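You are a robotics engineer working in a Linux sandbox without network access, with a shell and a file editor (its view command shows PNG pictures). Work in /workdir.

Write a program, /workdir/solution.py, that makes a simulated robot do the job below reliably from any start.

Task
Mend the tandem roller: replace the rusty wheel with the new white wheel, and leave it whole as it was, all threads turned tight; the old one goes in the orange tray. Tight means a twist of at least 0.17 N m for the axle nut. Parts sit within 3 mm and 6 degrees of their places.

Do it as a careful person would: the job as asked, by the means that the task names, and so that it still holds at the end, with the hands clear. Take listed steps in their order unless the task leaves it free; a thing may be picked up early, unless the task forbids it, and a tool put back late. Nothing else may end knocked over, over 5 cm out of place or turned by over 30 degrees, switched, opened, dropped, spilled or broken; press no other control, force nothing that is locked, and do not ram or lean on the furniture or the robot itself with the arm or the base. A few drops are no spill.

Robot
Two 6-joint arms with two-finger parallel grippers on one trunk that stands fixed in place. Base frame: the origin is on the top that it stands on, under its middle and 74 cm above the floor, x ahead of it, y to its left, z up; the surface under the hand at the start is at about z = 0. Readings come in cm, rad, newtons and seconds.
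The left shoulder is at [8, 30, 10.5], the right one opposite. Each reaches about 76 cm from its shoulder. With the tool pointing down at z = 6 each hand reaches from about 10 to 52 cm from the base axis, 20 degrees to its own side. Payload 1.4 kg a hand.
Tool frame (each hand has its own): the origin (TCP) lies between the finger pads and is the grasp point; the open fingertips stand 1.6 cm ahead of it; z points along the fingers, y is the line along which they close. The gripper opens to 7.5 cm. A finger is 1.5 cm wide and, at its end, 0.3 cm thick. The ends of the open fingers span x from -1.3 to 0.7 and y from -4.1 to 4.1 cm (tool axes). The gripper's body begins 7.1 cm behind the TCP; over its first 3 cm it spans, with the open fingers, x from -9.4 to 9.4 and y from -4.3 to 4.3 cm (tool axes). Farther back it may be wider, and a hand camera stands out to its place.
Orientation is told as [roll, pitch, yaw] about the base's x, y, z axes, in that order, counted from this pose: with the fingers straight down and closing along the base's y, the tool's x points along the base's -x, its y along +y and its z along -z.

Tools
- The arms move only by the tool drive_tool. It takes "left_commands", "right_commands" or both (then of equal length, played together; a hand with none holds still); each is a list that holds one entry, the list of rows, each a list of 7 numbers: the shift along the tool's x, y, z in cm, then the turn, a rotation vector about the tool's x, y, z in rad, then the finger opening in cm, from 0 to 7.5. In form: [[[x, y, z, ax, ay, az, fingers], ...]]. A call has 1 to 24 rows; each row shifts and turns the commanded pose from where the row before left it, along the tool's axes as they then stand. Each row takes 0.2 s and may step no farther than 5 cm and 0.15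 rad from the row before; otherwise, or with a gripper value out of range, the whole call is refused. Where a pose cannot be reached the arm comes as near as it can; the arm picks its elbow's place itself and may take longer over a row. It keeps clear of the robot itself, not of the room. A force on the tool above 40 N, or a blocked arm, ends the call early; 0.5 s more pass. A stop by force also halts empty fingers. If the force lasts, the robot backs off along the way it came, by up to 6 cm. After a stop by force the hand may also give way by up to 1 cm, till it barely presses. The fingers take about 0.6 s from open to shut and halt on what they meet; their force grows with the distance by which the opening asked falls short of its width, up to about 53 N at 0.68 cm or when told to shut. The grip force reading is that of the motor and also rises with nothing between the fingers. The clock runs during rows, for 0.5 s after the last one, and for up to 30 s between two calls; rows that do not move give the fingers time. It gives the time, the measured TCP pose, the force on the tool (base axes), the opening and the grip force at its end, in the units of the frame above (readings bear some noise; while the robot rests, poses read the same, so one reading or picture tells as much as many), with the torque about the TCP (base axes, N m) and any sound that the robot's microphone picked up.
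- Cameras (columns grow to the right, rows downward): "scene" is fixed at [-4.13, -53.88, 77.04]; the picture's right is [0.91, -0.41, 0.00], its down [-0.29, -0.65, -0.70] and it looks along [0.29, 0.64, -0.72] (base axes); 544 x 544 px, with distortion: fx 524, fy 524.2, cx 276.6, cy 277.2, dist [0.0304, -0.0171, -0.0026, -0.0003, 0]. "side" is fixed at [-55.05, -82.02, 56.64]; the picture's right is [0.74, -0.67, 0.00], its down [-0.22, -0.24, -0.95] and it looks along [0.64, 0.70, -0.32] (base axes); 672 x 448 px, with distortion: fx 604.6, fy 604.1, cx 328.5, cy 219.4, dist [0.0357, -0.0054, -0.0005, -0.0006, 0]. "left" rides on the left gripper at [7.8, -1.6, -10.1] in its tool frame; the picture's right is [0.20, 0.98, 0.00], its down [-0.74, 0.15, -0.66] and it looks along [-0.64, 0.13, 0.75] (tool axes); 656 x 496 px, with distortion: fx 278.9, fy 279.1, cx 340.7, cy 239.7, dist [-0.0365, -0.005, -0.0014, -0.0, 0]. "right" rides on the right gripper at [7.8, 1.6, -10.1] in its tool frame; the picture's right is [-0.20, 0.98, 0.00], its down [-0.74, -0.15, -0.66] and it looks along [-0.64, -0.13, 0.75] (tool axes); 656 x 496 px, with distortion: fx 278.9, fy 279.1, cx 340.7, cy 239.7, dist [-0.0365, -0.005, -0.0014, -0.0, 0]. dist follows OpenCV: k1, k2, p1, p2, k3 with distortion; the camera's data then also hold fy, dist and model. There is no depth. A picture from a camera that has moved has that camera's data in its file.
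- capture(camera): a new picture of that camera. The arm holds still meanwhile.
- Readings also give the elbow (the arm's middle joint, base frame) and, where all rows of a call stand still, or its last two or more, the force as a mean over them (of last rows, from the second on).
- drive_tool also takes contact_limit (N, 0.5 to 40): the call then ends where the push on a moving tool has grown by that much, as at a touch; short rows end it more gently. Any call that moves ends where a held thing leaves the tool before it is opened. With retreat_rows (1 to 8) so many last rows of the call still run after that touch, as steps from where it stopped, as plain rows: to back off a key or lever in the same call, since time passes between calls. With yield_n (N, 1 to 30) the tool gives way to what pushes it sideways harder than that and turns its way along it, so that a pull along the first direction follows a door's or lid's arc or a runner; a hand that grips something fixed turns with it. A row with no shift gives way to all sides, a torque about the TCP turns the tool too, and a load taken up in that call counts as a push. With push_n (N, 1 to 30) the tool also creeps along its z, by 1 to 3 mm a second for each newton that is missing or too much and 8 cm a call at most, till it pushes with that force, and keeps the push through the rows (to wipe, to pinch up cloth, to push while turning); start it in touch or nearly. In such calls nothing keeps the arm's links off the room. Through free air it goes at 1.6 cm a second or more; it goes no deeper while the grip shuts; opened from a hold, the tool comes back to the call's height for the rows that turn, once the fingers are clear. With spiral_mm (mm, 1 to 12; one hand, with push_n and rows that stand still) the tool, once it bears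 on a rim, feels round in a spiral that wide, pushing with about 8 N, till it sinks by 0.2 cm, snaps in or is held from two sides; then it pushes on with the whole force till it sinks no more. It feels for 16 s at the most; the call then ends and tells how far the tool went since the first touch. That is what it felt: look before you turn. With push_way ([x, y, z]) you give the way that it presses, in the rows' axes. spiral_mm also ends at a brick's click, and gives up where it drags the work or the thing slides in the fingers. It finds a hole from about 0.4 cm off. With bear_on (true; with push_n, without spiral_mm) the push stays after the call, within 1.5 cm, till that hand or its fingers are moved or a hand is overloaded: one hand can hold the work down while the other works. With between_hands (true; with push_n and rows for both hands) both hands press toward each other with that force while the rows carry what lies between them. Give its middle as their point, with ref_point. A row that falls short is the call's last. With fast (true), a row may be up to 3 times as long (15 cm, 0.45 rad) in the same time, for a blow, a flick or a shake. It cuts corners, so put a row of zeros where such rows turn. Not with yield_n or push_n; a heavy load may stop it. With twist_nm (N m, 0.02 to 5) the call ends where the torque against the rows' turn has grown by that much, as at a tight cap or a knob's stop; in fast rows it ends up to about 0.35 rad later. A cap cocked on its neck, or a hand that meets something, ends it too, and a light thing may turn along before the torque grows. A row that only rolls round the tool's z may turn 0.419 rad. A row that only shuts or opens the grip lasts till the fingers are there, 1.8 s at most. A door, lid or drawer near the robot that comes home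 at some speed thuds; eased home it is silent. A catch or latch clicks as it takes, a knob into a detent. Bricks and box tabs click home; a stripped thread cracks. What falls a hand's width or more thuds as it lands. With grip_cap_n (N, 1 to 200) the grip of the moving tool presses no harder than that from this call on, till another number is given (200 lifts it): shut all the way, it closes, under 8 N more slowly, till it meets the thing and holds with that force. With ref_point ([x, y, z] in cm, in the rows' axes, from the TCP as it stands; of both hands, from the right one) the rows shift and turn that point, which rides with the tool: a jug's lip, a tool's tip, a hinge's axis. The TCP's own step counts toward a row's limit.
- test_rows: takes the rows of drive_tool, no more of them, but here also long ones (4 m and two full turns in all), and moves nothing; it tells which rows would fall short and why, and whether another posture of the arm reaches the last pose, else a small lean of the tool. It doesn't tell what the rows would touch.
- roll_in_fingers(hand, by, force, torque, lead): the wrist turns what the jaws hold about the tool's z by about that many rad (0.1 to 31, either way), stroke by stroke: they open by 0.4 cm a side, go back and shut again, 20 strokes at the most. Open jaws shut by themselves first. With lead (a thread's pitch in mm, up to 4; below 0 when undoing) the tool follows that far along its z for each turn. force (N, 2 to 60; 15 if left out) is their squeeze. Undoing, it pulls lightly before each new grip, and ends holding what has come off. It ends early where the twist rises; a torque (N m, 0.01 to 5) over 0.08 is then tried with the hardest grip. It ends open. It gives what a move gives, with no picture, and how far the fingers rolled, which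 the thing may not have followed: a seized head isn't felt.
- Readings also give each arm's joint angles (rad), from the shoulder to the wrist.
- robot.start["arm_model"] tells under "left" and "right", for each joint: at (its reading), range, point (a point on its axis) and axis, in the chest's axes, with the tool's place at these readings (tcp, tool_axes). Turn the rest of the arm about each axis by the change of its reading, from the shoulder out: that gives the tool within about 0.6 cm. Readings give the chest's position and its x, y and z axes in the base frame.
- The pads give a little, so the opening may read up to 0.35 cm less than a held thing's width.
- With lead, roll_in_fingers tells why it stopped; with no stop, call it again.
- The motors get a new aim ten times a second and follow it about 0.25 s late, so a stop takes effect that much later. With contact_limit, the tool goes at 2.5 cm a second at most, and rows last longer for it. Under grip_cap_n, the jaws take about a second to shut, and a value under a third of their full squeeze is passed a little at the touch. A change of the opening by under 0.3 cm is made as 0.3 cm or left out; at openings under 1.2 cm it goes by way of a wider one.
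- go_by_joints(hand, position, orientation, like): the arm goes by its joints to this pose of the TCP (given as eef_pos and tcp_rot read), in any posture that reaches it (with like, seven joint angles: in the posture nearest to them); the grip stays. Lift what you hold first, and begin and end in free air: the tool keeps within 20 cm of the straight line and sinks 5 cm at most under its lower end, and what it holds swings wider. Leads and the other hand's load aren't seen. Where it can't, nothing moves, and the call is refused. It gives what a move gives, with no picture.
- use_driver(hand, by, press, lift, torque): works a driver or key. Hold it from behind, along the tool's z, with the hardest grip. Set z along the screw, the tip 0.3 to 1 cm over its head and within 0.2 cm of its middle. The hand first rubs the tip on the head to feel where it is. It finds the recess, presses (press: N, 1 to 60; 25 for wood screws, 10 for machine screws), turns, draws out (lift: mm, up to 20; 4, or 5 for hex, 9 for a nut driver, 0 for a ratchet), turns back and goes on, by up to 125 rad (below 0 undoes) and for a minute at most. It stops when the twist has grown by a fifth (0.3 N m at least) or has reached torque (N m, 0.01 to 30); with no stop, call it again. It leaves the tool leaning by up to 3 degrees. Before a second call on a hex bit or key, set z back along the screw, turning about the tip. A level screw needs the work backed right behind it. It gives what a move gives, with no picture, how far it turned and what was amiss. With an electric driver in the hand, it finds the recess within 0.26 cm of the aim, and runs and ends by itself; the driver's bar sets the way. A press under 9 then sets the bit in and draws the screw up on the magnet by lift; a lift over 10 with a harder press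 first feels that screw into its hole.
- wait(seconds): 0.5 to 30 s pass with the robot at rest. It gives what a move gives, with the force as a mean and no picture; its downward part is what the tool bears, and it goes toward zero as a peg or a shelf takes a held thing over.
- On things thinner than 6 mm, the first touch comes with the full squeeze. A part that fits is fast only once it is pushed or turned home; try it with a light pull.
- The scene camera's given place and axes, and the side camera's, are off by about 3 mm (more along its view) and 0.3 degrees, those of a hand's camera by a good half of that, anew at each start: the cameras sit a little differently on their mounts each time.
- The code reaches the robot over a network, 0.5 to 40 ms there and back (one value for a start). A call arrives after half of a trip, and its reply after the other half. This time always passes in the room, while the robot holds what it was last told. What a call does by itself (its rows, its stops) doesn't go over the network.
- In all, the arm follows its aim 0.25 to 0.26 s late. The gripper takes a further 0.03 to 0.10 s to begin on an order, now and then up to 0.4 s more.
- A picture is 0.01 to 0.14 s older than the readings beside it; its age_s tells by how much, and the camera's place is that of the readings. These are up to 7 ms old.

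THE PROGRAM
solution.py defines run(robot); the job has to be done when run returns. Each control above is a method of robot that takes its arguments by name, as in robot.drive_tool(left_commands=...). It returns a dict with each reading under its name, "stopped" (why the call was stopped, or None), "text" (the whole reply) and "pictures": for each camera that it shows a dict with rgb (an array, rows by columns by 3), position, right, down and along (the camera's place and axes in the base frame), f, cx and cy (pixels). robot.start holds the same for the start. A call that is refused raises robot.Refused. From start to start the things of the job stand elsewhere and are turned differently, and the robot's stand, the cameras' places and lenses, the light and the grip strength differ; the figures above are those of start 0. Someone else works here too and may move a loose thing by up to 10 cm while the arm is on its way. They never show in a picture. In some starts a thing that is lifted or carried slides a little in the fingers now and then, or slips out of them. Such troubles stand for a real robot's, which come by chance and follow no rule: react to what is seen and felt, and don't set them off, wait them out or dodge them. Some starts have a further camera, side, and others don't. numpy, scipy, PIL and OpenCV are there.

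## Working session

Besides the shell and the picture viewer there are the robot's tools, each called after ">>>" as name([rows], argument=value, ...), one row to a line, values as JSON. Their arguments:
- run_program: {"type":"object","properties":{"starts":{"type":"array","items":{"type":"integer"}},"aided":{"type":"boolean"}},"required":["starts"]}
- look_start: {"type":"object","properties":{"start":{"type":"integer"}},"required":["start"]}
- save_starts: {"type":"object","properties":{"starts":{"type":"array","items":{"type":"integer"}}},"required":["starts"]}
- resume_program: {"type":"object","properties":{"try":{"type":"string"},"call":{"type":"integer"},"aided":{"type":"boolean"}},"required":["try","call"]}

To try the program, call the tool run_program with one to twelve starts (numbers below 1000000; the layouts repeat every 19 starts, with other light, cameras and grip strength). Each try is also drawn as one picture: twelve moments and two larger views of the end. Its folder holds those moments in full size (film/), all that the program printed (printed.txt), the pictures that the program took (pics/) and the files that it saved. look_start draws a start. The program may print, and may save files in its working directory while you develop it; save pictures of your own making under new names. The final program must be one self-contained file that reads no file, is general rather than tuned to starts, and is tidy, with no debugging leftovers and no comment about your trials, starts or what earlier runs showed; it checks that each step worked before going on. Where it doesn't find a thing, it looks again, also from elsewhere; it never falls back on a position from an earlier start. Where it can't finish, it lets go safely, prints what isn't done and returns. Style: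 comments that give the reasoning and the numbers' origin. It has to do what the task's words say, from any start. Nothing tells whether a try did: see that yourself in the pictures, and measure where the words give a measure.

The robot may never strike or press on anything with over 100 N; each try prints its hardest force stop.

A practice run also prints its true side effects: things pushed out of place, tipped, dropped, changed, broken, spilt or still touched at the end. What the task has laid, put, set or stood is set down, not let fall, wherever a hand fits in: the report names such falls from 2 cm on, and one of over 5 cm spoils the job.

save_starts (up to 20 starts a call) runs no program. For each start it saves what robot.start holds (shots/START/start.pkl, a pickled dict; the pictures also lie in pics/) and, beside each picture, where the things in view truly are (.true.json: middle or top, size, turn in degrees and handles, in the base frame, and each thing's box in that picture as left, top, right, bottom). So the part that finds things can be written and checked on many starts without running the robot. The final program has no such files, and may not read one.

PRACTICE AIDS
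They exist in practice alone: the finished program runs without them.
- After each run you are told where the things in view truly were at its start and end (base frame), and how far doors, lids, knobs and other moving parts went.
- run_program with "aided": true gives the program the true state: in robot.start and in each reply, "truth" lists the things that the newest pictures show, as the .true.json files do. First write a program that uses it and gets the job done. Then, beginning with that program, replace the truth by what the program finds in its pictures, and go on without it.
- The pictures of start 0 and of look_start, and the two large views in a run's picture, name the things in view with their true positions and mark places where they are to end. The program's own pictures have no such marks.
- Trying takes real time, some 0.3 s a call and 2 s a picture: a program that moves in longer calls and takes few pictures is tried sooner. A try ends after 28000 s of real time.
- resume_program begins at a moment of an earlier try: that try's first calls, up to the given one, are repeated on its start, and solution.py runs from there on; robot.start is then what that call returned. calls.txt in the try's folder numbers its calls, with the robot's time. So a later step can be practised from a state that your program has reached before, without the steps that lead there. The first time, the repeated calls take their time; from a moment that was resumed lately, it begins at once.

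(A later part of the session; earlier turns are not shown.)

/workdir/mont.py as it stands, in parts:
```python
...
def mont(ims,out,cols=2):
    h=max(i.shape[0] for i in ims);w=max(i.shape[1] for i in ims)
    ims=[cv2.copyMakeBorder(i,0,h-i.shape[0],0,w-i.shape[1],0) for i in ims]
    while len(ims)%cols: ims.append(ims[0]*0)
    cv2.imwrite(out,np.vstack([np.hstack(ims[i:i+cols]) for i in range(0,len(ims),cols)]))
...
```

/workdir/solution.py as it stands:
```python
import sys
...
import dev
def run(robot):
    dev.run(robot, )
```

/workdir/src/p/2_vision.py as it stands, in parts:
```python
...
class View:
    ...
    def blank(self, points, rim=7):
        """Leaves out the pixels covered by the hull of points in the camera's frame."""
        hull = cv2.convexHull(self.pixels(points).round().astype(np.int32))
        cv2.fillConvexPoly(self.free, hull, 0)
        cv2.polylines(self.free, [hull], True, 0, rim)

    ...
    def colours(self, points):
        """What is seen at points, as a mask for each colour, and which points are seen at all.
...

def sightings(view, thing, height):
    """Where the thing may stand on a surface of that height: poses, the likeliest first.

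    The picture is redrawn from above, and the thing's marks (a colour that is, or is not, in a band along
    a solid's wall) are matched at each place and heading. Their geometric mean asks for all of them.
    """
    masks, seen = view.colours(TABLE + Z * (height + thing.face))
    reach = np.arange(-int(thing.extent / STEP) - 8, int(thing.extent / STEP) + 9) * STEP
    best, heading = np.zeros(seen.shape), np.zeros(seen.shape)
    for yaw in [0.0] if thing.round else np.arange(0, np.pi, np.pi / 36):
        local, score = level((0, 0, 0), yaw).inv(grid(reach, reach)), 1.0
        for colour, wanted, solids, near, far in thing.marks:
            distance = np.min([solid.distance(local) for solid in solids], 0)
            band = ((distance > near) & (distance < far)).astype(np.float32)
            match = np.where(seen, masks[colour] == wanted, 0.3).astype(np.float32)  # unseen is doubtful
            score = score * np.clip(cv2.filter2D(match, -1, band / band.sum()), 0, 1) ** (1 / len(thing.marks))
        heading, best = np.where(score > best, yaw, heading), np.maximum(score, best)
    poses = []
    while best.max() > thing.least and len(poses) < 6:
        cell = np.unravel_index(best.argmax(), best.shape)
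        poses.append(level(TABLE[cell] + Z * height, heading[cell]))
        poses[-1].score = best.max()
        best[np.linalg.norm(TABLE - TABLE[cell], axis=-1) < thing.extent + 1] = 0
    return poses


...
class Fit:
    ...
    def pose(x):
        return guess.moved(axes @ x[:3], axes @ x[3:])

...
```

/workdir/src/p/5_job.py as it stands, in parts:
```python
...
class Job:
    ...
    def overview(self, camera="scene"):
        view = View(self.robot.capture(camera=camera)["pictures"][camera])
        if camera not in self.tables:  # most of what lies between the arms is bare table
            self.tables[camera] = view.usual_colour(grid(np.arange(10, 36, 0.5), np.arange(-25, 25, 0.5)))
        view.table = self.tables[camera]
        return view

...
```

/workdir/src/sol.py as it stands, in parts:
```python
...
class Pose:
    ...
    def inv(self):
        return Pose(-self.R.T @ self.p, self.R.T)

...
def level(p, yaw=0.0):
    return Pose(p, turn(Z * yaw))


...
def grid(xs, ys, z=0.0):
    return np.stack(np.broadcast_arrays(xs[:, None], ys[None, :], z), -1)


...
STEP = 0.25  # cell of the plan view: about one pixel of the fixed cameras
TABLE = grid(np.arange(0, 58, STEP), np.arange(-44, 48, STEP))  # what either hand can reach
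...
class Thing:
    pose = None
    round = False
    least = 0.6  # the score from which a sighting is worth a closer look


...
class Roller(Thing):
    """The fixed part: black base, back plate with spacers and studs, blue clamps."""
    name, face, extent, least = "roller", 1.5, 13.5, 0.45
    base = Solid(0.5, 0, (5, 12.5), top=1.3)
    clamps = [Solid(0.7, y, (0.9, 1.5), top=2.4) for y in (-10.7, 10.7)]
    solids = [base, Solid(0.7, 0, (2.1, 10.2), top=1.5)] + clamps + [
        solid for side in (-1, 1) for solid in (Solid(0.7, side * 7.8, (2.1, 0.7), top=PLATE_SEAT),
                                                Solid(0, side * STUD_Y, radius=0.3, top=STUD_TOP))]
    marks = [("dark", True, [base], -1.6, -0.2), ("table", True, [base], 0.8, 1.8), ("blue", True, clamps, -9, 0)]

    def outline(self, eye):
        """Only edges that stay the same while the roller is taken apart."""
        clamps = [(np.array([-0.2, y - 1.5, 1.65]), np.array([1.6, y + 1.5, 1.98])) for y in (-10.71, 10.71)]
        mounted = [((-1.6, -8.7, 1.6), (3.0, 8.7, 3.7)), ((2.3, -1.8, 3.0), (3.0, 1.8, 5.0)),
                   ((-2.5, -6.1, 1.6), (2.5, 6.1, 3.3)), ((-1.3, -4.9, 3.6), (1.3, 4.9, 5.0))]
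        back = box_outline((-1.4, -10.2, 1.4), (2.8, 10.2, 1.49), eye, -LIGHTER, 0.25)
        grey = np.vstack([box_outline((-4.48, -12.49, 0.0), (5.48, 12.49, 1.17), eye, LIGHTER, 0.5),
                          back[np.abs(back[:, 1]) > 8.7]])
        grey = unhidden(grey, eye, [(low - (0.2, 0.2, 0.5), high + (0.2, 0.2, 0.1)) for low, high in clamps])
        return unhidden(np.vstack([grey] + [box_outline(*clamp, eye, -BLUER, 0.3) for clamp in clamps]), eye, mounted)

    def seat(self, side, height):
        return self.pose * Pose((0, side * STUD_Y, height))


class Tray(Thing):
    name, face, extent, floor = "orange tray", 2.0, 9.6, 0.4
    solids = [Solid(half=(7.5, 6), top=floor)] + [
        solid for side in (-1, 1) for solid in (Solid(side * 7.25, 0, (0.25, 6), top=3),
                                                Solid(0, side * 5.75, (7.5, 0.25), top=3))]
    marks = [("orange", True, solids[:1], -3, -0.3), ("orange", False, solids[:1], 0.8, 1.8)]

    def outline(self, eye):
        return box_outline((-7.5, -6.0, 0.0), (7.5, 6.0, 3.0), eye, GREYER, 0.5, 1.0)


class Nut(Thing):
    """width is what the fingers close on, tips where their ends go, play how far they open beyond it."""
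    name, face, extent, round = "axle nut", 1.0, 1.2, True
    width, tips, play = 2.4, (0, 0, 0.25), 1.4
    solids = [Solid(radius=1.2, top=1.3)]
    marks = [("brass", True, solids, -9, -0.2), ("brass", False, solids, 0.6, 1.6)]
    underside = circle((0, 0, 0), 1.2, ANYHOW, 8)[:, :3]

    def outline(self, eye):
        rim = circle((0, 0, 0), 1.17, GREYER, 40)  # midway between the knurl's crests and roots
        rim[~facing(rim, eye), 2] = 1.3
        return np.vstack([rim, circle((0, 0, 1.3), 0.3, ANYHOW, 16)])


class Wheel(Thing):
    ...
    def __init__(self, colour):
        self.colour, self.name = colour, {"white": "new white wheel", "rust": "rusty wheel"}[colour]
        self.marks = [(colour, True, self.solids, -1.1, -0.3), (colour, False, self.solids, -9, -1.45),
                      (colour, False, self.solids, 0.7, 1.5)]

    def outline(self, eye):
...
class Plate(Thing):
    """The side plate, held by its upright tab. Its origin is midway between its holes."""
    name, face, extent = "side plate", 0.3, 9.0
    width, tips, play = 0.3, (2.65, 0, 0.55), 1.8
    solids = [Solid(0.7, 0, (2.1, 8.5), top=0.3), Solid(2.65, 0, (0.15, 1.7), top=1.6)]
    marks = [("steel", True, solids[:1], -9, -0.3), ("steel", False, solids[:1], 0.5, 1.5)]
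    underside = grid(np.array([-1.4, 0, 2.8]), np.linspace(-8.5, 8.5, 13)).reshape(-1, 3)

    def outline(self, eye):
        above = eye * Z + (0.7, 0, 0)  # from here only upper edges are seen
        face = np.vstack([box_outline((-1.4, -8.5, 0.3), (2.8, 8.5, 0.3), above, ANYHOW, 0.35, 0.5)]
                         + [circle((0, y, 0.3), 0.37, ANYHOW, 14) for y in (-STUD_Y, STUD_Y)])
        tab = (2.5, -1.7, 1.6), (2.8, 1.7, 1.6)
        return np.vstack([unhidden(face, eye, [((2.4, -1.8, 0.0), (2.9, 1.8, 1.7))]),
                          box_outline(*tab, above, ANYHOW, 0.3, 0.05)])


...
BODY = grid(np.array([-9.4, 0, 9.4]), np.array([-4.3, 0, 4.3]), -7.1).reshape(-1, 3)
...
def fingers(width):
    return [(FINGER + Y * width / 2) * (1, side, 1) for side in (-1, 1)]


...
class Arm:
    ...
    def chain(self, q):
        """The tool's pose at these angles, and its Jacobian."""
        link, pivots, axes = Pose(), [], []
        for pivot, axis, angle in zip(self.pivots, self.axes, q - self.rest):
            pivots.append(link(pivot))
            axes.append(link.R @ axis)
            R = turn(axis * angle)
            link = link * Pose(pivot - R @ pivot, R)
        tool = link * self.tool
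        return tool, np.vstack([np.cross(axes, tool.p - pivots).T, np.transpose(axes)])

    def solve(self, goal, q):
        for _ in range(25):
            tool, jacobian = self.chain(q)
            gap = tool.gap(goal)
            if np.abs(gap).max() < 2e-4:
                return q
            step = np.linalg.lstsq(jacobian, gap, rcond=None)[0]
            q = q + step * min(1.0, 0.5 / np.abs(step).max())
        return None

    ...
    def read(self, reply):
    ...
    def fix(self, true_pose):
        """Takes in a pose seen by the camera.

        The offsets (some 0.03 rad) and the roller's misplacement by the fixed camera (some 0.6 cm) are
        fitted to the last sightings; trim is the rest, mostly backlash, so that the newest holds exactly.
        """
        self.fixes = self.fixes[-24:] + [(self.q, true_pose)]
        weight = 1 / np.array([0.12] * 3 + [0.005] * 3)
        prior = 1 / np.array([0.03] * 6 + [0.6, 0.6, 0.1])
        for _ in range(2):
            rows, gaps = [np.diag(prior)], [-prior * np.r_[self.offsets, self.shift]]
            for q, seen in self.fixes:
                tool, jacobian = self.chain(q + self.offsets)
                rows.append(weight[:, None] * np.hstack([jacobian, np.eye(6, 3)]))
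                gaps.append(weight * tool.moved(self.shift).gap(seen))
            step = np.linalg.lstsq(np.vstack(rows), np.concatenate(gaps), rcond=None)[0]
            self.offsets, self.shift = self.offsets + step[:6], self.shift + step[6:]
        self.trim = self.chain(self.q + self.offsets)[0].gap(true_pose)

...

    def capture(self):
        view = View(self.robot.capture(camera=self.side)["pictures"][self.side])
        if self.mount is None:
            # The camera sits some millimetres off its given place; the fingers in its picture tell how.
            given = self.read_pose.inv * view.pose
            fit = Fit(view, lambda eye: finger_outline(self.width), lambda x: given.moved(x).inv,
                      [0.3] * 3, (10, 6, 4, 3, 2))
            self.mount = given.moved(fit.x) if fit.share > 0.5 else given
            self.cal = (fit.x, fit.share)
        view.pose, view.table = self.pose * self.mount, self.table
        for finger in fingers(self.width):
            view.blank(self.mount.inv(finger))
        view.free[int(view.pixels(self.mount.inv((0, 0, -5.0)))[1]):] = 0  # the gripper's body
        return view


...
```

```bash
        raise Trouble(f"there is no free place for the {part.name}")

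    # Picking and placing.

    def approach(self, part, target):
        """Brings a hand over the part and sees it there. Gives (arm, held), or None if it is not there."""
        for _ in range(4):
            plan = (target and self.plan(part, [part.pose, target], self.arms)) or self.plan(part, [part.pose], self.arms)
            if plan is None:
                return None
            (arm, held), before = plan, part.pose
            self.gauge(arm)
            self.go(arm, self.best_hold(arm, part, held, before)[1], part.width + part.play)
            if not self.pinpoint(self.look(arm), part):
                return None
            if before.apart(part.pose) < 0.8 and (part.round or abs(wrap(before.yaw - part.pose.yaw)) < 0.1):
                return plan
        return None

    def take(self, part, target):
        arm, held = self.search(part, lambda: self.approach(part, target))
        tool = self.best_hold(arm, part, held, part.pose)[1]
        if tool is None:
            raise Trouble(f"the fingers do not fit round the {part.name}")
        self.lower_onto(arm, tool)
        arm.jaws(max(0, part.width - 1))  # 0.7 short of the width gives the full squeeze
        self.note_grip(arm, part, held)
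        return arm

    def lower_onto(self, arm, tool):
        over = tool.moved(Z * (arm.pose.p[2] - tool.p[2]))
        if arm.pose.apart(over) > 0.25 or abs(wrap(arm.pose.yaw - tool.yaw)) > 0.1:
            arm.travel(over)
        arm.travel(tool, 0.7)
        if arm.pose.p[2] > tool.p[2] + 0.7 or arm.settle(tool, within=(0.2, 0.12, 0.025, 0.05), tries=6) > 3:
            raise Trouble("the fingers met something on their way down")

    def note_grip(self, arm, part, held):
        """The pads centre and square the part between them; along them it stays as it lay."""
        lay = arm.pose.inv(part.pose(part.tips))
        arm.part, arm.held = part, held.moved((lay - held(part.tips)) * (1, 0, 1))
        self.check_grip(arm)

    def check_grip(self, arm):
        if not -0.4 < arm.width - arm.part.width < 0.2:  # the pads give by up to 0.35
            raise Trouble(f"the {arm.part.name} is not between the fingers")

    def measure(self, arm):
        """Looks how the part sits in the fingers now. It can slide along the pads and swivel between them."""
        self.check_grip(arm)
        view, part = self.look(arm), arm.part
        if part.round:
            view.free = view.whole  # these hide the fingers, not the other way round
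        tool = arm.pose
        for shift, swivel in [(0, 0), (0.5, 0), (0, 0.3), (0, -0.3), (0.5, 0.3), (0.5, -0.3)]:
            guess = tool * Pose(Z * (TIPS + shift), turn(Y * swivel)) * Pose(-Z * TIPS) * arm.held
            fit = self.last = fit_thing(view, part, guess, (0.3, 0.05, 0.3, 0.01, 0.1, 0.01), tool.R)
            if fit.share > 0.6:
                arm.held, part.pose = tool.inv * fit.pose, fit.pose
                return
        raise Trouble(f"the {part.name} does not sit in the fingers as it should")

    def carry(self, arm, target):
        """Takes the held part to just above target; gives target turned as the hand will set it down."""
        merit, tool = self.best_hold(arm, arm.part, arm.held, target)
        if merit <= 0:
            raise Trouble(f"the {arm.part.name} cannot be set down as it is held")
        self.go(arm, tool)
        target = tool * arm.held
        self.measure(arm)
        return target

    def put(self, arm, target):
        part = arm.part
        target = self.carry(arm, target)
        if self.on_stud(part, target):
            self.find_stud(arm, target)
        arm.travel(target.moved(-0.2 * Z) * arm.held.inv, 0.5, free=False)  # 0.2 too deep is about 4 N
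        self.check_grip(arm)
        self.let_go(arm)

    def let_go(self, arm):
        part, pose = arm.part, arm.pose * arm.held
        arm.send([arm.q], free=False, fast=True)  # no more push, so that the hand does not jump
        arm.jaws(part.width + part.play)
        part.pose, arm.part = level(pose.p, pose.yaw), None
        self.rise(arm, self.safe_height(arm, arm.pose))

    def find_stud(self, arm, target):
        """Gets the held part's hole over the stud's tip and 0.3 cm down it.

        The tip's chamfer takes up about 0.15 cm. If the part stays on top, try a little way off: first along
        the line of sight, in which the camera tells least.
        """
        part, middle = arm.part, arm.held.p
        holes = np.outer((-1, 1) if part is self.plate else (0,), Y * STUD_Y)
        for along, across in [(0, 0), (0, 0), (1, 0), (-1, 0), (0, 1), (0, -1), (2, 0), (-2, 0)]:
            aside = turn(Z * arm.pose.yaw) @ (0.12 * along, 0.12 * across, 0)
            entry = target.moved(aside + Z * (STUD_TOP + 0.25 - target.p[2]))
            arm.travel(entry * arm.held.inv, 0.5)
            for _ in range(3):
                arm.settle(entry * arm.held.inv, middle, (0.06, 0.1, 0.015, 0.012 if part is self.plate else 0.05))
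                self.measure(arm)
                if np.abs(part.pose(holes) - entry(holes))[:, :2].max() < 0.08:
                    break
            arm.travel(entry.moved(-0.75 * Z) * arm.held.inv, 0.25, free=False)
            self.measure(arm)
            if part.pose(holes)[:, 2].max() < STUD_TOP - 0.17:
                return
        raise Trouble(f"the {part.name} does not go on the stud")

    def lies_at(self, arm, part, target):
        """Checks by a fresh picture that the part lies where it was put."""
        if not self.pinpoint(self.look(arm), part):
            return False
        if not self.on_stud(part, target):
            return part.pose.apart(target) < 2 and part.pose.tilt < 0.1
        if self.on_stud(part, part.pose) and abs(part.pose.p[2] - target.p[2]) < 0.25 and part.pose.tilt < 0.1:
            part.pose = target
            return True
        return False

    def recover(self, arm):
        """After a mishap: sets down what is still held, or notes where it may have fallen, and lifts the hand."""
        if arm.part and -0.4 < arm.width - arm.part.width < 0.2 and arm.width > 0.05:
            part = arm.part
            part.pose = arm.pose * arm.held
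            try:
                spot = self.free_spot(part, lambda spot: self.best_hold(arm, part, arm.held, spot)[0] > 0)
                tool = self.best_hold(arm, part, arm.held, spot)[1]
                self.go(arm, tool)
                arm.travel(tool, 0.5, free=False)
            except Trouble as trouble:
                print("While setting down:", trouble)
        if arm.part:
            part = arm.part
            self.let_go(arm)
            below = self.ground(part.pose.p[None], 0.0, [part])[0]
            part.pose = level((*part.pose.p[:2], min(below, part.pose.p[2])), part.pose.yaw)
        else:
            arm.jaws(max(arm.opening, arm.width + 1.2, 2.5) if arm.opening < 6 else arm.opening)
            self.rise(arm, self.safe_height(arm, arm.pose))

    def persist(self, step, *args):
        """Does a step, starting it afresh after each mishap."""
        for tries_left in range(5, -1, -1):
            try:
                return step(*args)
            except Trouble as trouble:
                if not tries_left:
                    raise
                print(f"Trying again: {trouble}.")
                if self.busy:
                    self.recover(self.busy)

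    def move(self, part, target):
        """Takes the part to target, by way of the table if no one hand reaches both places."""
        for _ in range(3):
            arm = self.take(part, target)
            direct = self.best_hold(arm, part, arm.held, target)[0] > 0
            goal = target if direct else self.free_spot(part, lambda spot: (
                self.best_hold(arm, part, arm.held, spot)[0] > 0 and self.plan(part, [spot, target], self.arms)))
            self.put(arm, goal)
            if not self.lies_at(arm, part, goal):
                raise Trouble(f"the {part.name} does not lie where it was put")
            if direct:
                return
        raise Trouble(f"the {part.name} cannot be brought to its place")

    def set_aside(self, arm):
        part = arm.part
        spot = self.free_spot(part, lambda spot: self.best_hold(arm, part, arm.held, spot)[0] > 0.15)
        self.put(arm, spot)
        self.pinpoint(self.look(arm), part)

    # The nuts. The last joint turns a little over half a turn, so they are turned stroke by stroke.

    def stroke_range(self, nut):
        """(arm, low, high): the arm that can swing farthest round the nut, and between which yaws."""
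        options = []
        for arm in self.arms:
            run = []
            for yaw in arm.bearing(nut.pose.p) + np.arange(-2.2, 2.2, 0.05):
                fits = arm.room(Pose(nut.pose.p * (1, 1, 0) + Z * (STUD_TOP + 2), pointing_down(yaw))) > 0.09
                run = run + [yaw] if fits else []
                if run:
                    far = np.hypot(*(nut.pose.p - arm.pivots[0])[:2])
                    options.append((run[-1] - run[0] - 0.03 * far, arm, run[0], run[-1]))
        if not options:
            raise Trouble("no hand reaches the nut")
        return max(options, key=lambda option: option[0])[1:]

    def nut_grip(self, nut, yaw):
        """The fingertips stay 0.35 cm off the plate, more than the arm strays in a swing."""
        tips = max(nut.pose.p[2] + 0.2, NUT_SEAT + 0.35)
        return Pose((*nut.pose.p[:2], tips + TIPS), pointing_down(yaw))

    def nut_height(self, arm, nut):
        """Sees how far the nut is up its stud; None if it is not there."""
        view = self.look(arm)
        fit = self.last = fit_thing(view, nut, nut.pose, (0.04, 0.04, 0.4, 0.01, 0.01, 0.01))
        if fit.share < 0.6 or likeness(view, nut, fit.pose) < 0.5:
            return None
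        nut.pose = level((*nut.pose.p[:2], fit.pose.p[2]))
        return fit.pose.p[2]

    def straddle(self, arm, nut, yaw):
        """Comes down round the nut on its stud, fingers open. Tells if the nut is there."""
        self.gauge(arm)
        self.go(arm, self.nut_grip(nut, yaw), nut.width + nut.play)
        if self.nut_height(arm, nut) is None:
            return False
        self.lower_onto(arm, self.nut_grip(nut, yaw))
        return True

    def swing_back(self, arm, nut, yaw):
        bearing = arm.bearing(nut.pose.p)
        now = bearing + wrap(arm.pose.yaw - bearing)
        arm.opening = nut.width + nut.play
        arm.roll(self.nut_grip(nut, now), nut.pose.p, yaw - now, free=True)
        arm.settle(self.nut_grip(nut, yaw), within=(0.25, 0.18, 0.03, 0.2), tries=4)

    def squared(self, arm, nut):
        """The pose into which the closing fingers pull the hand."""
        here = Pose(arm.pose.p, pointing_down(arm.pose.yaw))
        return here * Pose(Y * here.inv(nut.pose.p)[1])

    def unscrew(self, nut, side):
        """Turns the nut off its stud and lays it on the table."""
        if nut.pose is None or not self.on_stud(nut, nut.pose):
            return self.search(nut, lambda: self.approach(nut, None))
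        nut.pose = self.roller.seat(side, max(NUT_SEAT, min(THREAD_START, nut.pose.p[2])))
        arm, low, high = self.stroke_range(nut)
        if not self.straddle(arm, nut, low):
            return self.search(nut, lambda: self.approach(nut, None))
        gain = LEAD * (high - low) / (2 * np.pi)
        for stroke in range(int(3 * (THREAD_START - NUT_SEAT) / gain)):
            if stroke % 3 == 2:
                self.nut_height(arm, nut)
            start, arm.opening = self.squared(arm, nut), nut.width - 1
            # Once most of the thread is undone, each stroke ends with a pull: the hand rises if the nut is off.
            pull = 0.6 * (max(stroke * gain, nut.pose.p[2] - NUT_SEAT) > 0.35)
            stop = arm.roll(start, nut.pose.p, high - low, gain, pull)
            if stop or arm.width < nut.width - 0.4:
                raise Trouble("the fingers slid off the nut")
            risen = arm.pose.p[2] - start.p[2]
            if pull and risen > gain + 0.35:
                nut.pose = nut.pose.moved(Z * risen)
                self.note_grip(arm, nut, (Pose(nut.tips, DOWN) * Pose(-TIPS * Z)).inv)
                return self.set_aside(arm)
            nut.pose = nut.pose.moved(Z * gain * (nut.pose.p[2] < THREAD_START))
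            self.swing_back(arm, nut, low)
        raise Trouble("the nut does not come off")

    def screw_on(self, nut, side):
        """Sets the nut on its stud, runs it down and tightens it."""
        if nut.pose is None or not self.on_stud(nut, nut.pose):
            self.move(nut, self.roller.seat(side, THREAD_START))
        arm, low, high = self.stroke_range(nut)
        if not self.straddle(arm, nut, high):
            nut.pose = None
            raise Trouble("the nut is not on its stud")
        gain = LEAD * (high - low) / (2 * np.pi)
        for stroke in range(int(3 * (THREAD_START - NUT_SEAT) / gain)):
            start, arm.opening = self.squared(arm, nut), nut.width - 1
            push = 0.2 * (nut.pose.p[2] > THREAD_START - 0.15)  # till the thread has caught
            # The stop comes up to 0.35 rad late, which adds about 0.25 N m: still less than the grip passes.
            stop = arm.roll(start.moved(-Z * push), nut.pose.p, low - high, -gain, twist_nm=0.12)
            if arm.width < nut.width - 0.4:
                raise Trouble("the fingers slid off the nut")
            nut.pose = nut.pose.moved(-Z * gain * (not stop and nut.pose.p[2] > NUT_SEAT))
            self.swing_back(arm, nut, (low + high) / 2 + 0.5 if stop else high)
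            if stop or stroke % 3 == 2:
                height = self.nut_height(arm, nut)
                if height is None:
                    raise Trouble("the nut is not to be seen on its stud")
                if stop and height < NUT_SEAT + 0.15 and self.tighten(arm, nut):
                    arm.jaws(nut.width + nut.play)
                    return self.rise(arm, self.safe_height(arm, arm.pose))
                if stop:
                    self.swing_back(arm, nut, high)
        raise Trouble("the nut does not come down tight")

    def tighten(self, arm, nut):
        """Turns in steps of 3 degrees (0.04 N m each on a seated nut) till the torque read says it is tight."""
        arm.roll(self.nut_grip(nut, arm.pose.yaw), nut.pose.p, -0.2, free=True)
        friction = max(arm.torque, 0.03)  # what turning the open hand the same way reads
        start, torques = self.squared(arm, nut), [0.0]
        arm.jaws(nut.width - 1)
        for step in range(16):
            arm.roll(Pose(nut.pose.p, turn(-Z * 0.05 * step)) * start.moved(-nut.pose.p), nut.pose.p, -0.05)
            torques.append(arm.torque - friction)
            if min(torques[-2:]) > TIGHT:
                break
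        self.torques = torques
        return sorted(torques)[-2] > TIGHT - 0.04 and arm.width > nut.width - 0.4

    # The steps.

    def find_roller(self):
        for view in self.lookouts():
            for guess in sightings(view, self.roller, 0.0)[:1]:
                fit = self.last = fit_thing(view, self.roller, guess, (1, 1, 0.001, 1e-4, 1e-4, 0.05), reaches=(5, 3, 2, 2))
                self.roller.pose = level(fit.pose.p, fit.pose.yaw)
                self.plate.pose = self.roller.seat(0, PLATE_SEAT)
                for side, nut, wheel in zip((-1, 1), self.nuts, (self.rusty, self.kept)):
                    nut.pose, wheel.pose = self.roller.seat(side, NUT_SEAT), self.roller.seat(side, WHEEL_SEAT)
                for thing in (self.tray, self.spare):
                    thing.pose = next(iter(self.leads(view, thing)), None)
                return
        raise Trouble("the roller is not to be found")

    def lift_plate(self):
        if self.plate.pose is None or self.plate.pose.p[2] > 1:
            self.set_aside(self.take(self.plate, None))
        else:
            self.search(self.plate, lambda: self.approach(self.plate, None))

    def tell_wheels(self):
        """With the plate off, both wheels lie open to view."""
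        for view in self.lookouts():
            rust = {side: likeness(view, self.rusty, self.roller.seat(side, WHEEL_SEAT)) for side in (-1, 1)}
            side = max(rust, key=rust.get)
            if rust[side] > rust[-side] + 0.3:
                self.rusty_side = side
                self.rusty.pose, self.kept.pose = (self.roller.seat(s, WHEEL_SEAT) for s in (side, -side))
                return
        raise Trouble("the rusty wheel cannot be told from the good one")

    def see_tray(self):
        arm = min(self.arms, key=lambda arm: np.linalg.norm(arm.pivots[0] - self.tray.pose.p))
        self.gauge(arm)
        self.go(arm, self.vantage(arm, self.tray.pose.p, 10))
        return self.pinpoint(self.look(arm), self.tray)

    def discard_rusty(self):
        self.search(self.tray, self.see_tray)
        self.move(self.rusty, level((*self.tray.pose.p[:2], Tray.floor)))

    def fit_spare(self):
        self.move(self.spare, self.roller.seat(self.rusty_side, WHEEL_SEAT))

    def fit_plate(self):
        self.move(self.plate, self.roller.seat(0, PLATE_SEAT))

    def steps(self):
        return [("find the roller", self.find_roller),
                ("take the first nut off", self.unscrew, self.nuts[1], 1),
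                ("take the second nut off", self.unscrew, self.nuts[0], -1),
                ("lift the side plate off", self.lift_plate),
                ("tell which wheel is rusty", self.tell_wheels),
                ("put the rusty wheel in the tray", self.discard_rusty),
                ("put the new wheel on", self.fit_spare),
                ("put the side plate back", self.fit_plate),
                ("tighten the first nut", self.screw_on, self.nuts[1], 1),
                ("tighten the second nut", self.screw_on, self.nuts[0], -1)]


def run(robot):
    job = Job(robot)
    steps = job.steps()
    try:
        while steps:
            job.persist(*steps[0][1:])
            steps.pop(0)
        print("The roller is mended.")
    except (Trouble, robot.Refused) as trouble:
        print(f"Stopped: {trouble}. Not done: {', '.join(step[0] for step in steps)}.")
        if job.busy:
            job.recover(job.busy)
    job.park()
EOF
python3 - <<'EOF'
p='/workdir/src/p/2_vision.py'
s=open(p).read()
s=s.replace('''def edges(points''','''def likeness(view, thing, pose):
    """How much of what is seen of the thing's face has its colour, if it lies at pose."""
    colour, _, solids, near, far = thing.marks[0]
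    reach = np.arange(-thing.extent, thing.extent, STEP)
    points = grid(reach, reach, thing.face)
    distance = solids[0].distance(points)
    masks, seen = view.colours(pose(points))
    seen &= (distance > near) & (distance < far)
    return (masks[colour] & seen).sum() / max(seen.sum(), 10)


def edges(points''',1)
open(p,'w').write(s)
EOF
cd /workdir && cat > build.sh <<'EOF'
cd /workdir; cat src/p/[1-5]_*.py > src/sol.py
cat > solution.py <<EOT
import sys
sys.path.insert(0, '/workdir/src')
import dev
def run(robot):
    dev.run(robot, $1)
EOT
EOF
cat > src/dev.py <<'EOF'
"""Development wrapper: logs, saves pictures and the job's state. Not part of the solution."""
import pickle, time, traceback, numpy as np
import sol
from sol import *
np.set_printoptions(linewidth=250, suppress=True, precision=2)
class Spy:
    def __init__(s, robot, n=0):
        s.r, s.start, s.Refused, s.n, s.t, s.truth = robot, robot.start, robot.Refused, n, robot.start.get('time_s', 0), None
    def __getattr__(s, k):
        f = getattr(s.r, k)
        def g(**kw):
            r = f(**kw); s.n += 1; s.last = r; s.t = r.get('time_s', s.t); s.truth = r.get('truth', s.truth)
            if k == 'drive_tool':
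                extra = [l for l in r['text'].split('\n') if not l.startswith(('time_s', 'left_', 'right_', 'chest')) and 'joints allow' not in l]
                if extra: log('!!', extra)
            return r
        return g
G = {}
def log(*a):
    s = G['spy']; print(f'[{s.n} {s.t:.0f}s]', *a, file=G['f'], flush=True)
def rel(p):
    return G['job'].roller.pose.inv(p) if G['job'].roller.pose is not None else p
def true_near(name, p):
    """truth of the nearest thing of that name, in the true roller frame"""
    s = G['spy']
    if not s.truth or 'O' not in G: return ''
    key = {'new white wheel': 'white wheel'}.get(name, name)
    c = [(np.array([*t['centre'][:2], t['foot_top_z'][0]]) - G['O'] - (0.7 * (key == 'side plate'), 0, 0), t['tilt'], t['yaw']) for t in s.truth if t['name'] == key and 'centre' in t]
    if not c: return 'true: unseen'
    b = min(c, key=lambda c: np.linalg.norm(c[0] - p)); return f'true {b[0]} tilt {b[1]} yaw {b[2]}'
def freeze(job):
    keep = [(o, o.robot) for o in [job] + job.arms]
    for o, _ in keep: o.robot = None
    last, job.last = getattr(job, 'last', None), None
    b = pickle.dumps(job)
    for o, r in keep: o.robot = r
    job.last = last
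    return b
def patch():
    def wrap_(cls, name, after=None, before=None):
        f = getattr(cls, name)
        def g(self, *a, **k):
            if before: before(self, *a, **k)
            r = f(self, *a, **k)
            if after: after(self, r, *a, **k)
            return r
        setattr(cls, name, g)
    def keep(job, v, tag):
        s = G['spy']; pic = list(s.last['pictures'].values())[0]
        pickle.dump(dict(pictures={tag: pic}, side=tag, cam=(v.pose.p, v.pose.R), table=v.table, free=np.packbits(v.free), job=freeze(job), truth=s.truth, O=G.get('O')), open(f'v{s.n:04d}_{tag}.pkl', 'wb'))
    def b_look(job, arm): G['before'] = arm.pose
    def a_look(job, v, arm):
        g = G['before'].gap(arm.pose)
        log('look', arm.side, v.fit.count, round(v.fit.share, 2), 'corr' if v.gauged else 'NOFIX', g[:3], np.degrees(g[3:]).round(1), 'at', rel(arm.pose.p), 'yaw', round(np.degrees(arm.pose.yaw)), 'tilt', round(np.degrees(arm.pose.tilt), 1), 'w', arm.width)
        keep(job, v, arm.side)
    wrap_(Job, 'look', a_look, b_look)
    wrap_(Job, 'overview', lambda job, v, camera='scene': (log('overview', camera), keep(job, v, camera)))
    def fit_log(tag, job, thing, extra=''):
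        f = job.last; p = rel(f.pose.p)
        log('  ', tag, thing.name, f.count, round(f.share, 2), p, 'tilt', round(np.degrees(f.pose.tilt), 1), 'yaw', round(np.degrees(f.pose.yaw), 1), extra, true_near(thing.name, p))
    wrap_(Job, 'recognise', lambda job, r, v, thing, guess, *a, **k: fit_log('seen' if r else 'NOT', job, thing, round(likeness(v, thing, job.last.pose), 2)))
    wrap_(Job, 'nut_height', lambda job, r, arm, nut: fit_log('height' if r else 'NOT', job, nut))
    wrap_(Job, 'measure', lambda job, r, arm, *a, **k: fit_log('held', job, arm.part, f'{arm.held.p} x {job.last.x}'))
    wrap_(Job, 'tighten', lambda job, r, arm, nut: log('tighten', r, np.array(job.torques)))
    wrap_(Job, 'free_spot', lambda job, r, part, u: log('spot', part.name, rel(r.p)))
    wrap_(Job, 'go', before=lambda job, arm, goal, *a, **k: log('go', arm.side, rel(goal.p), round(np.degrees(goal.yaw)), 'tilt', round(np.degrees(goal.tilt))))
    def b_settle(arm, *a, **k): G['n0'] = G['spy'].n
    wrap_(Arm, 'settle', lambda arm, r, *a, **k: G['spy'].n > G['n0'] and log('   settle', round(r, 2), 'calls', G['spy'].n - G['n0']), b_settle)
    def state(arm): return rel(arm.pose.p), 'yaw', round(np.degrees(arm.pose.yaw)), 'tilt', round(np.degrees(arm.pose.tilt), 1), 'w', arm.width, 'g', arm.reply[arm.side + '_grasp_force'], 'F', arm.reply[arm.side + '_wrist_force'], 'T', arm.torque
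    wrap_(Arm, 'roll', lambda arm, r, start, c, by, *a, **k: abs(by) > .1 and log('   roll', round(np.degrees(by)), *state(arm), true_near('axle nut', rel(c))))
    wrap_(Arm, 'travel', lambda arm, r, goal, *a, **k: log('   travel', rel(goal.p), '->', *state(arm)))
    wrap_(Arm, 'jaws', lambda arm, r, o: log('   jaws', o, *state(arm)))
    def b_rec(job, arm): log('RECOVER', arm.side, arm.part and arm.part.name)
    wrap_(Job, 'recover', before=b_rec)
    def pr(*a):
        log('PRINT', *a); print(*a)
    sol.print = pr
def run(robot, resume=None, only=None, call=None):
    t0 = time.time(); G['f'] = open('log.txt', 'w')
    spy = G['spy'] = Spy(robot); first = 0
    patch()
    if resume:
        d = pickle.load(open('/workdir/runs/' + resume, 'rb')); job = pickle.loads(d['job']); first, spy.n = d['step'], d['n']
        if d.get('O') is not None: G['O'] = d['O']
        for o in [job] + job.arms: o.robot = spy
    else:
        job = Job(spy)
        if 'truth' in robot.start:
            G['O'] = np.array([[*t['centre'][:2], 0] for t in robot.start['truth'] if t['name'] == 'side plate'][0]) - (0.7, 0, 0)
    G['job'] = job
    if callable(only): return only(job)
    steps = job.steps()
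    try:
        for i in range(first, len(steps)):
            if only and i not in only: continue
            pickle.dump(dict(job=freeze(job), step=i, n=spy.n, O=G.get('O')), open(f'state{i}.pkl', 'wb'))
            log('=== STEP', i, steps[i][0], f'real {time.time() - t0:.0f}s')
            job.persist(*steps[i][1:])
        job.park(); sol.print('done')
    except Exception as e:
        log(traceback.format_exc()); sol.print('FAILED', steps[i][0], repr(e))
    log('cal', [getattr(a, 'cal', None) for a in job.arms], f'real {time.time() - t0:.0f}s')
EOF
sh build.sh ""; cat > tmp/det.py <<'EOF'
import sys,json,pickle,time; sys.path.insert(0,'/workdir/src')
from sol import *
np.set_printoptions(precision=2,suppress=True,linewidth=200)
class R:
    def __init__(s,st): s.start=st
    def capture(s,camera): return s.start
for s in range(19):
    st=pickle.load(open(f'shots/{s}/start.pkl','rb'))
    T=json.load(open(f'shots/{s}/pics/000_scene.true.json'))['things']
    w=np.array([t['centre'] for t in T if t['name']=='white wheel' and t['centre'][2]<1][0])
    o=np.array([t['centre'] for t in T if t['name']=='side plate'][0])-(0.7,0,4.1)
    j=Job(R(st)); t=time.time(); j.find_roller(); v=j.overview()
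    def d(x,p): return None if x.pose is None else ((x.pose.p-p)[:2],round(getattr(x.pose,'score',0),2))
    print(s,d(j.roller,o)[0],round(np.degrees(j.roller.pose.yaw),1),j.last.count,round(j.last.share,2),[round(p.score,2) for p in sightings(v,j.roller,0)],'tray',d(j.tray,o+(0,-23.5,0)),'wheel',d(j.spare,w),[round(p.score,2) for p in j.leads(v,j.spare)],round(time.time()-t,1))
EOF
python3 tmp/det.py
```

```text
0 [0.75 0.86] 177.2 55 0.28 [np.float64(0.56)] tray (array([ 0.45, -1.  ]), np.float64(0.74)) wheel (array([-0.25, -0.45]), np.float64(0.96)) [np.float64(0.96), np.float64(0.77), np.float64(0.75), np.float64(0.7)] 1.9
1 [-0.38  0.42] 0.0 208 1.0 [np.float64(0.92)] tray (array([-0.8,  0.5]), np.float64(1.0)) wheel (array([-0.45,  0.45]), np.float64(0.82)) [np.float64(0.82), np.float64(0.73), np.float64(0.73)] 1.8
2 [0.29 0.55] -0.2 129 0.71 [np.float64(0.56)] tray (array([ 0.45, -1.25]), np.float64(0.81)) wheel (array([0.1 , 0.55]), np.float64(0.91)) [np.float64(0.91), np.float64(0.74), np.float64(0.73), np.float64(0.72), np.float64(0.71), np.float64(0.74), np.float64(0.76), np.float64(0.71)] 1.7
3 [-0.58  0.06] 0.4 136 0.86 [np.float64(0.72)] tray (array([-3.05,  0.75]), np.float64(0.87)) wheel (array([-0.6 ,  0.25]), np.float64(0.94)) [np.float64(0.94), np.float64(0.8), np.float64(0.79), np.float64(0.78), np.float64(0.76), np.float64(0.75), np.float64(0.8)] 1.7
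4 [ 0.27 -0.17] 0.1 187 0.99 [np.float64(0.84)] tray (array([0.2, 0. ]), np.float64(0.95)) wheel (array([ 0.2 , -0.15]), np.float64(0.94)) [np.float64(0.94), np.float64(0.78), np.float64(0.76), np.float64(0.73), np.float64(0.72)] 1.7
5 [0.4  0.69] -0.1 179 0.94 [np.float64(0.8)] tray (array([0.2 , 0.75]), np.float64(0.94)) wheel (array([0.35, 0.75]), np.float64(0.95)) [np.float64(0.95), np.float64(0.77), np.float64(0.74), np.float64(0.72)] 1.8
6 [-0.66 -0.56] -0.3 204 1.0 [np.float64(0.87), np.float64(0.48)] tray (array([-1.05, -0.5 ]), np.float64(1.0)) wheel (array([-0.6 , -0.55]), np.float64(0.83)) [np.float64(0.83), np.float64(0.77), np.float64(0.73)] 1.7
7 [ 0.42 -0.43] -0.2 138 0.73 [np.float64(0.67)] tray (array([ 0.2, -0.5]), np.float64(0.94)) wheel (array([ 0.4, -0.3]), np.float64(0.95)) [np.float64(0.95), np.float64(0.75), np.float64(0.71), np.float64(0.7)] 1.7
8 [-0.15  0.98] 0.3 150 0.8 [np.float64(0.67)] tray (array([-0.05, -0.25]), np.float64(0.83)) wheel (array([-0.5,  0.9]), np.float64(0.91)) [np.float64(0.91), np.float64(0.78), np.float64(0.73), np.float64(0.69), np.float64(0.73), np.float64(0.73)] 1.7
9 [0.53 0.56] 0.1 198 0.98 [np.float64(0.83), np.float64(0.5)] tray (array([0.45, 0.5 ]), np.float64(1.0)) wheel (array([ 27.8, -36.8]), np.float64(0.73)) [np.float64(0.73), np.float64(0.7), np.float64(0.7)] 1.7
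10 [ 0.16 -0.03] -0.2 188 0.98 [np.float64(0.86), np.float64(0.52)] tray None wheel (array([ 0.25, -0.2 ]), np.float64(0.98)) [np.float64(0.98), np.float64(0.73), np.float64(0.7), np.float64(0.7), np.float64(0.7)] 1.6
11 [ 0.16 -0.61] 0.0 157 0.81 [np.float64(0.79)] tray None wheel (array([ 0.  , -0.95]), np.float64(0.96)) [np.float64(0.96), np.float64(0.72), np.float64(0.69), np.float64(0.68)] 1.7
12 [-0.45  0.69] -0.1 93 0.56 [np.float64(0.49)] tray (array([-0.8,  1. ]), np.float64(0.96)) wheel (array([-0.55,  0.6 ]), np.float64(0.95)) [np.float64(0.95), np.float64(0.82), np.float64(0.79), np.float64(0.77), np.float64(0.76), np.float64(0.74), np.float64(0.77)] 1.7
13 [-0.26 -0.22] -0.1 197 0.97 [np.float64(0.89)] tray (array([-1.3 ,  0.25]), np.float64(0.63)) wheel (array([-0.4, -0.5]), np.float64(0.98)) [np.float64(0.98), np.float64(0.72), np.float64(0.71), np.float64(0.76)] 1.7
14 [-0.21 -0.26] 0.2 176 0.88 [np.float64(0.88)] tray (array([-0.55,  0.5 ]), np.float64(0.82)) wheel (array([-0.25, -0.75]), np.float64(0.98)) [np.float64(0.98), np.float64(0.74), np.float64(0.72), np.float64(0.71)] 1.6
15 [ 1.37 -0.18] 0.2 93 0.59 [np.float64(0.51)] tray (array([-0.8 ,  0.25]), np.float64(0.87)) wheel (array([ 1.25, -0.25]), np.float64(1.0)) [np.float64(1.0), np.float64(0.74), np.float64(0.74), np.float64(0.74), np.float64(0.73), np.float64(0.73), np.float64(0.75)] 1.6
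16 [ 0.32 -0.09] -0.4 111 0.72 [] tray (array([-1.05, -0.75]), np.float64(0.87)) wheel (array([20.  ,  5.65]), np.float64(0.8)) [np.float64(0.83), np.float64(0.79), np.float64(0.74), np.float64(0.73), np.float64(0.72), np.float64(0.72)] 2.3
17 [0.31 0.27] -0.2 185 0.98 [np.float64(0.81), np.float64(0.57), np.float64(0.51), np.float64(0.5)] tray (array([-0.05,  1.  ]), np.float64(0.73)) wheel (array([0. , 0.4]), np.float64(0.95)) [np.float64(0.95), np.float64(0.75), np.float64(0.74), np.float64(0.71), np.float64(0.71), np.float64(0.73), np.float64(0.72)] 1.7
18 [0.86 0.49] -0.2 196 1.0 [np.float64(0.88), np.float64(0.51)] tray None wheel (array([0.85, 0.35]), np.float64(0.96)) [np.float64(0.96), np.float64(0.73), np.float64(0.71), np.float64(0.71), np.float64(0.77)] 1.8
```

```bash
cd /workdir && python3 - <<'EOF'
def rep(f,a,b,n=1):
    p='/workdir/src/p/'+f; s=open(p).read(); assert s.count(a)>=1,(f,a); open(p,'w').write(s.replace(a,b) if n==0 else s.replace(a,b,n))
open('/workdir/ed.py','w').write('''def rep(f,a,b):
    import glob
    p=glob.glob('/workdir/src/p/%s_*.py'%f)[0] if len(str(f))==1 else f
    s=open(p).read(); assert s.count(a)==1,(f,s.count(a),a); open(p,'w').write(s.replace(a,b))
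def between(f,a,b,new):
    import glob
    p=glob.glob('/workdir/src/p/%s_*.py'%f)[0] if len(str(f))==1 else f
    s=open(p).read(); assert s.count(a)==1,(f,s.count(a),a); i=s.index(a); j=s.index(b,i+1) if b else len(s); open(p,'w').write(s[:i]+new+s[j:])
''')
from ed import *
between(2,'def sightings','def likeness','''def sightings(view, thing, height):
    """Where the thing may stand on a surface of that height: poses, the likeliest first.

    The picture is redrawn from above. The thing's marks (a colour that is, or is not, in a band along some
    walls) are matched at each place and heading, and their shares multiplied, which asks for all of them.
    """
    masks, seen = view.colours(TABLE + Z * (height + thing.face))
    around = ("table", True) if height == 0 else (thing.marks[0][0], False)
    marks = thing.marks + [(*around, thing.solids[:1], 0.8, 1.6)]
    matches = [np.where(seen, masks[colour] == wanted, 0.45).astype(np.float32)  # what is hidden is in doubt
               for colour, wanted, *_ in marks]
    reach = np.arange(-int(thing.extent / STEP) - 7, int(thing.extent / STEP) + 8) * STEP
    best, heading = np.zeros(seen.shape), np.zeros(seen.shape)
    for yaw in [0.0] if thing.round else np.arange(-np.pi / 2, np.pi / 2, np.pi / 36):
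        local, score = level((0, 0, 0), yaw).inv(grid(reach, reach)), 1.0
        for match, (_, _, solids, near, far) in zip(matches, marks):
            distance = np.min([solid.distance(local) for solid in solids], 0)
            band = ((distance > near) & (distance < far)).astype(np.float32)
            score = score * cv2.filter2D(match, -1, band / band.sum())
        heading, best = np.where(score > best, yaw, heading), np.maximum(score, best)
    poses = []
    while best.max() > thing.least and len(poses) < 5:
        cell = np.unravel_index(best.argmax(), best.shape)
        poses.append(level(TABLE[cell] + Z * height, heading[cell]))
        poses[-1].score = best.max()
        best[np.linalg.norm(TABLE - TABLE[cell], axis=-1) < thing.extent + 1] = 0
    return poses


''')
rep(3,'least = 0.6  #','least = 0.33  #')
rep(3,'1.5, 13.5, 0.45','1.5, 13.5, 0.15')
rep(3,'("table", True, [base], 0.8, 1.8), ','')
rep(3,', ("orange", False, solids[:1], 0.8, 1.8)]',']')
rep(3,', ("brass", False, solids, 0.6, 1.6)]',']')
rep(3,''',
                      (colour, False, self.solids, 0.7, 1.5)]''',']')
rep(3,', ("steel", False, solids[:1], 0.5, 1.5)]',']')
rep(4,'''        """The tool's pose at these angles, and its Jacobian."""''','''        """The tool's pose at these angles, its Jacobian, and where the joints are."""''')
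rep(4,'np.transpose(axes)])\n','np.transpose(axes)]), pivots\n')
rep(4,'tool, jacobian = self.chain(q)\n','tool, jacobian, _ = self.chain(q)\n')
rep(4,'tool, jacobian = self.chain(q + self.offsets)','tool, jacobian, _ = self.chain(q + self.offsets)')
rep(4,'''    def capture(self):''','''    def links(self):
        """The arm as sets of points whose hulls hold it: links 7 cm thick, and the hand."""
        cube = np.vstack([grid(*[np.array([-3.5, 3.5])] * 2, z).reshape(-1, 3) for z in (-3.5, 3.5)])
        joints = self.chain(self.q + self.offsets)[2] + [self.pose(-9 * Z)]
        return [np.vstack([a + cube, b + cube]) for a, b in zip(joints, joints[1:])] + [
            self.pose(points) for points in (*fingers(self.width), np.vstack([BODY, BODY - 6 * Z]))]

    def capture(self):''')
rep(5,'''        if camera not in self.tables:''','''        for points in self.arms[0].links() + self.arms[1].links():
            view.blank(view.pose.inv(points), 1)
        if camera not in self.tables:''')
EOF
sh build.sh ""; sed -i 's/round(p.score,2)/round(float(p.score),2)/g; s/round(getattr(x.pose,.score.,0),2)/round(float(x.pose.score),2)/' tmp/det.py; cat >> tmp/det.py <<'EOF'
    im=v.rgb[:,:,::-1].astype('uint8').copy(); im[v.free==0]=im[v.free==0]//2+np.array([100,0,0],'uint8'); globals().setdefault('ims',[]).append(cv2.resize(im,(360,360)))
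sys.path.insert(0,'/workdir'); from mont import mont; mont(ims[:10],'tmp/m.png',5)
EOF
python3 tmp/det.py
```

```text
Traceback (most recent call last):
  File "/workdir/tmp/det.py", line 14, in <module>
    print(s,d(j.roller,o)[0],round(np.degrees(j.roller.pose.yaw),1),j.last.count,round(j.last.share,2),[round(float(p.score),2) for p in sightings(v,j.roller,0)],'tray',d(j.tray,o+(0,-23.5,0)),'wheel',d(j.spare,w),[round(float(p.score),2) for p in j.leads(v,j.spare)],round(time.time()-t,1))
            ~^^^^^^^^^^^^
  File "/workdir/tmp/det.py", line 13, in d
    def d(x,p): return None if x.pose is None else ((x.pose.p-p)[:2],round(float(x.pose.score),2))
                                                                                 ^^^^^^^^^^^^
AttributeError: 'Pose' object has no attribute 'score'
```

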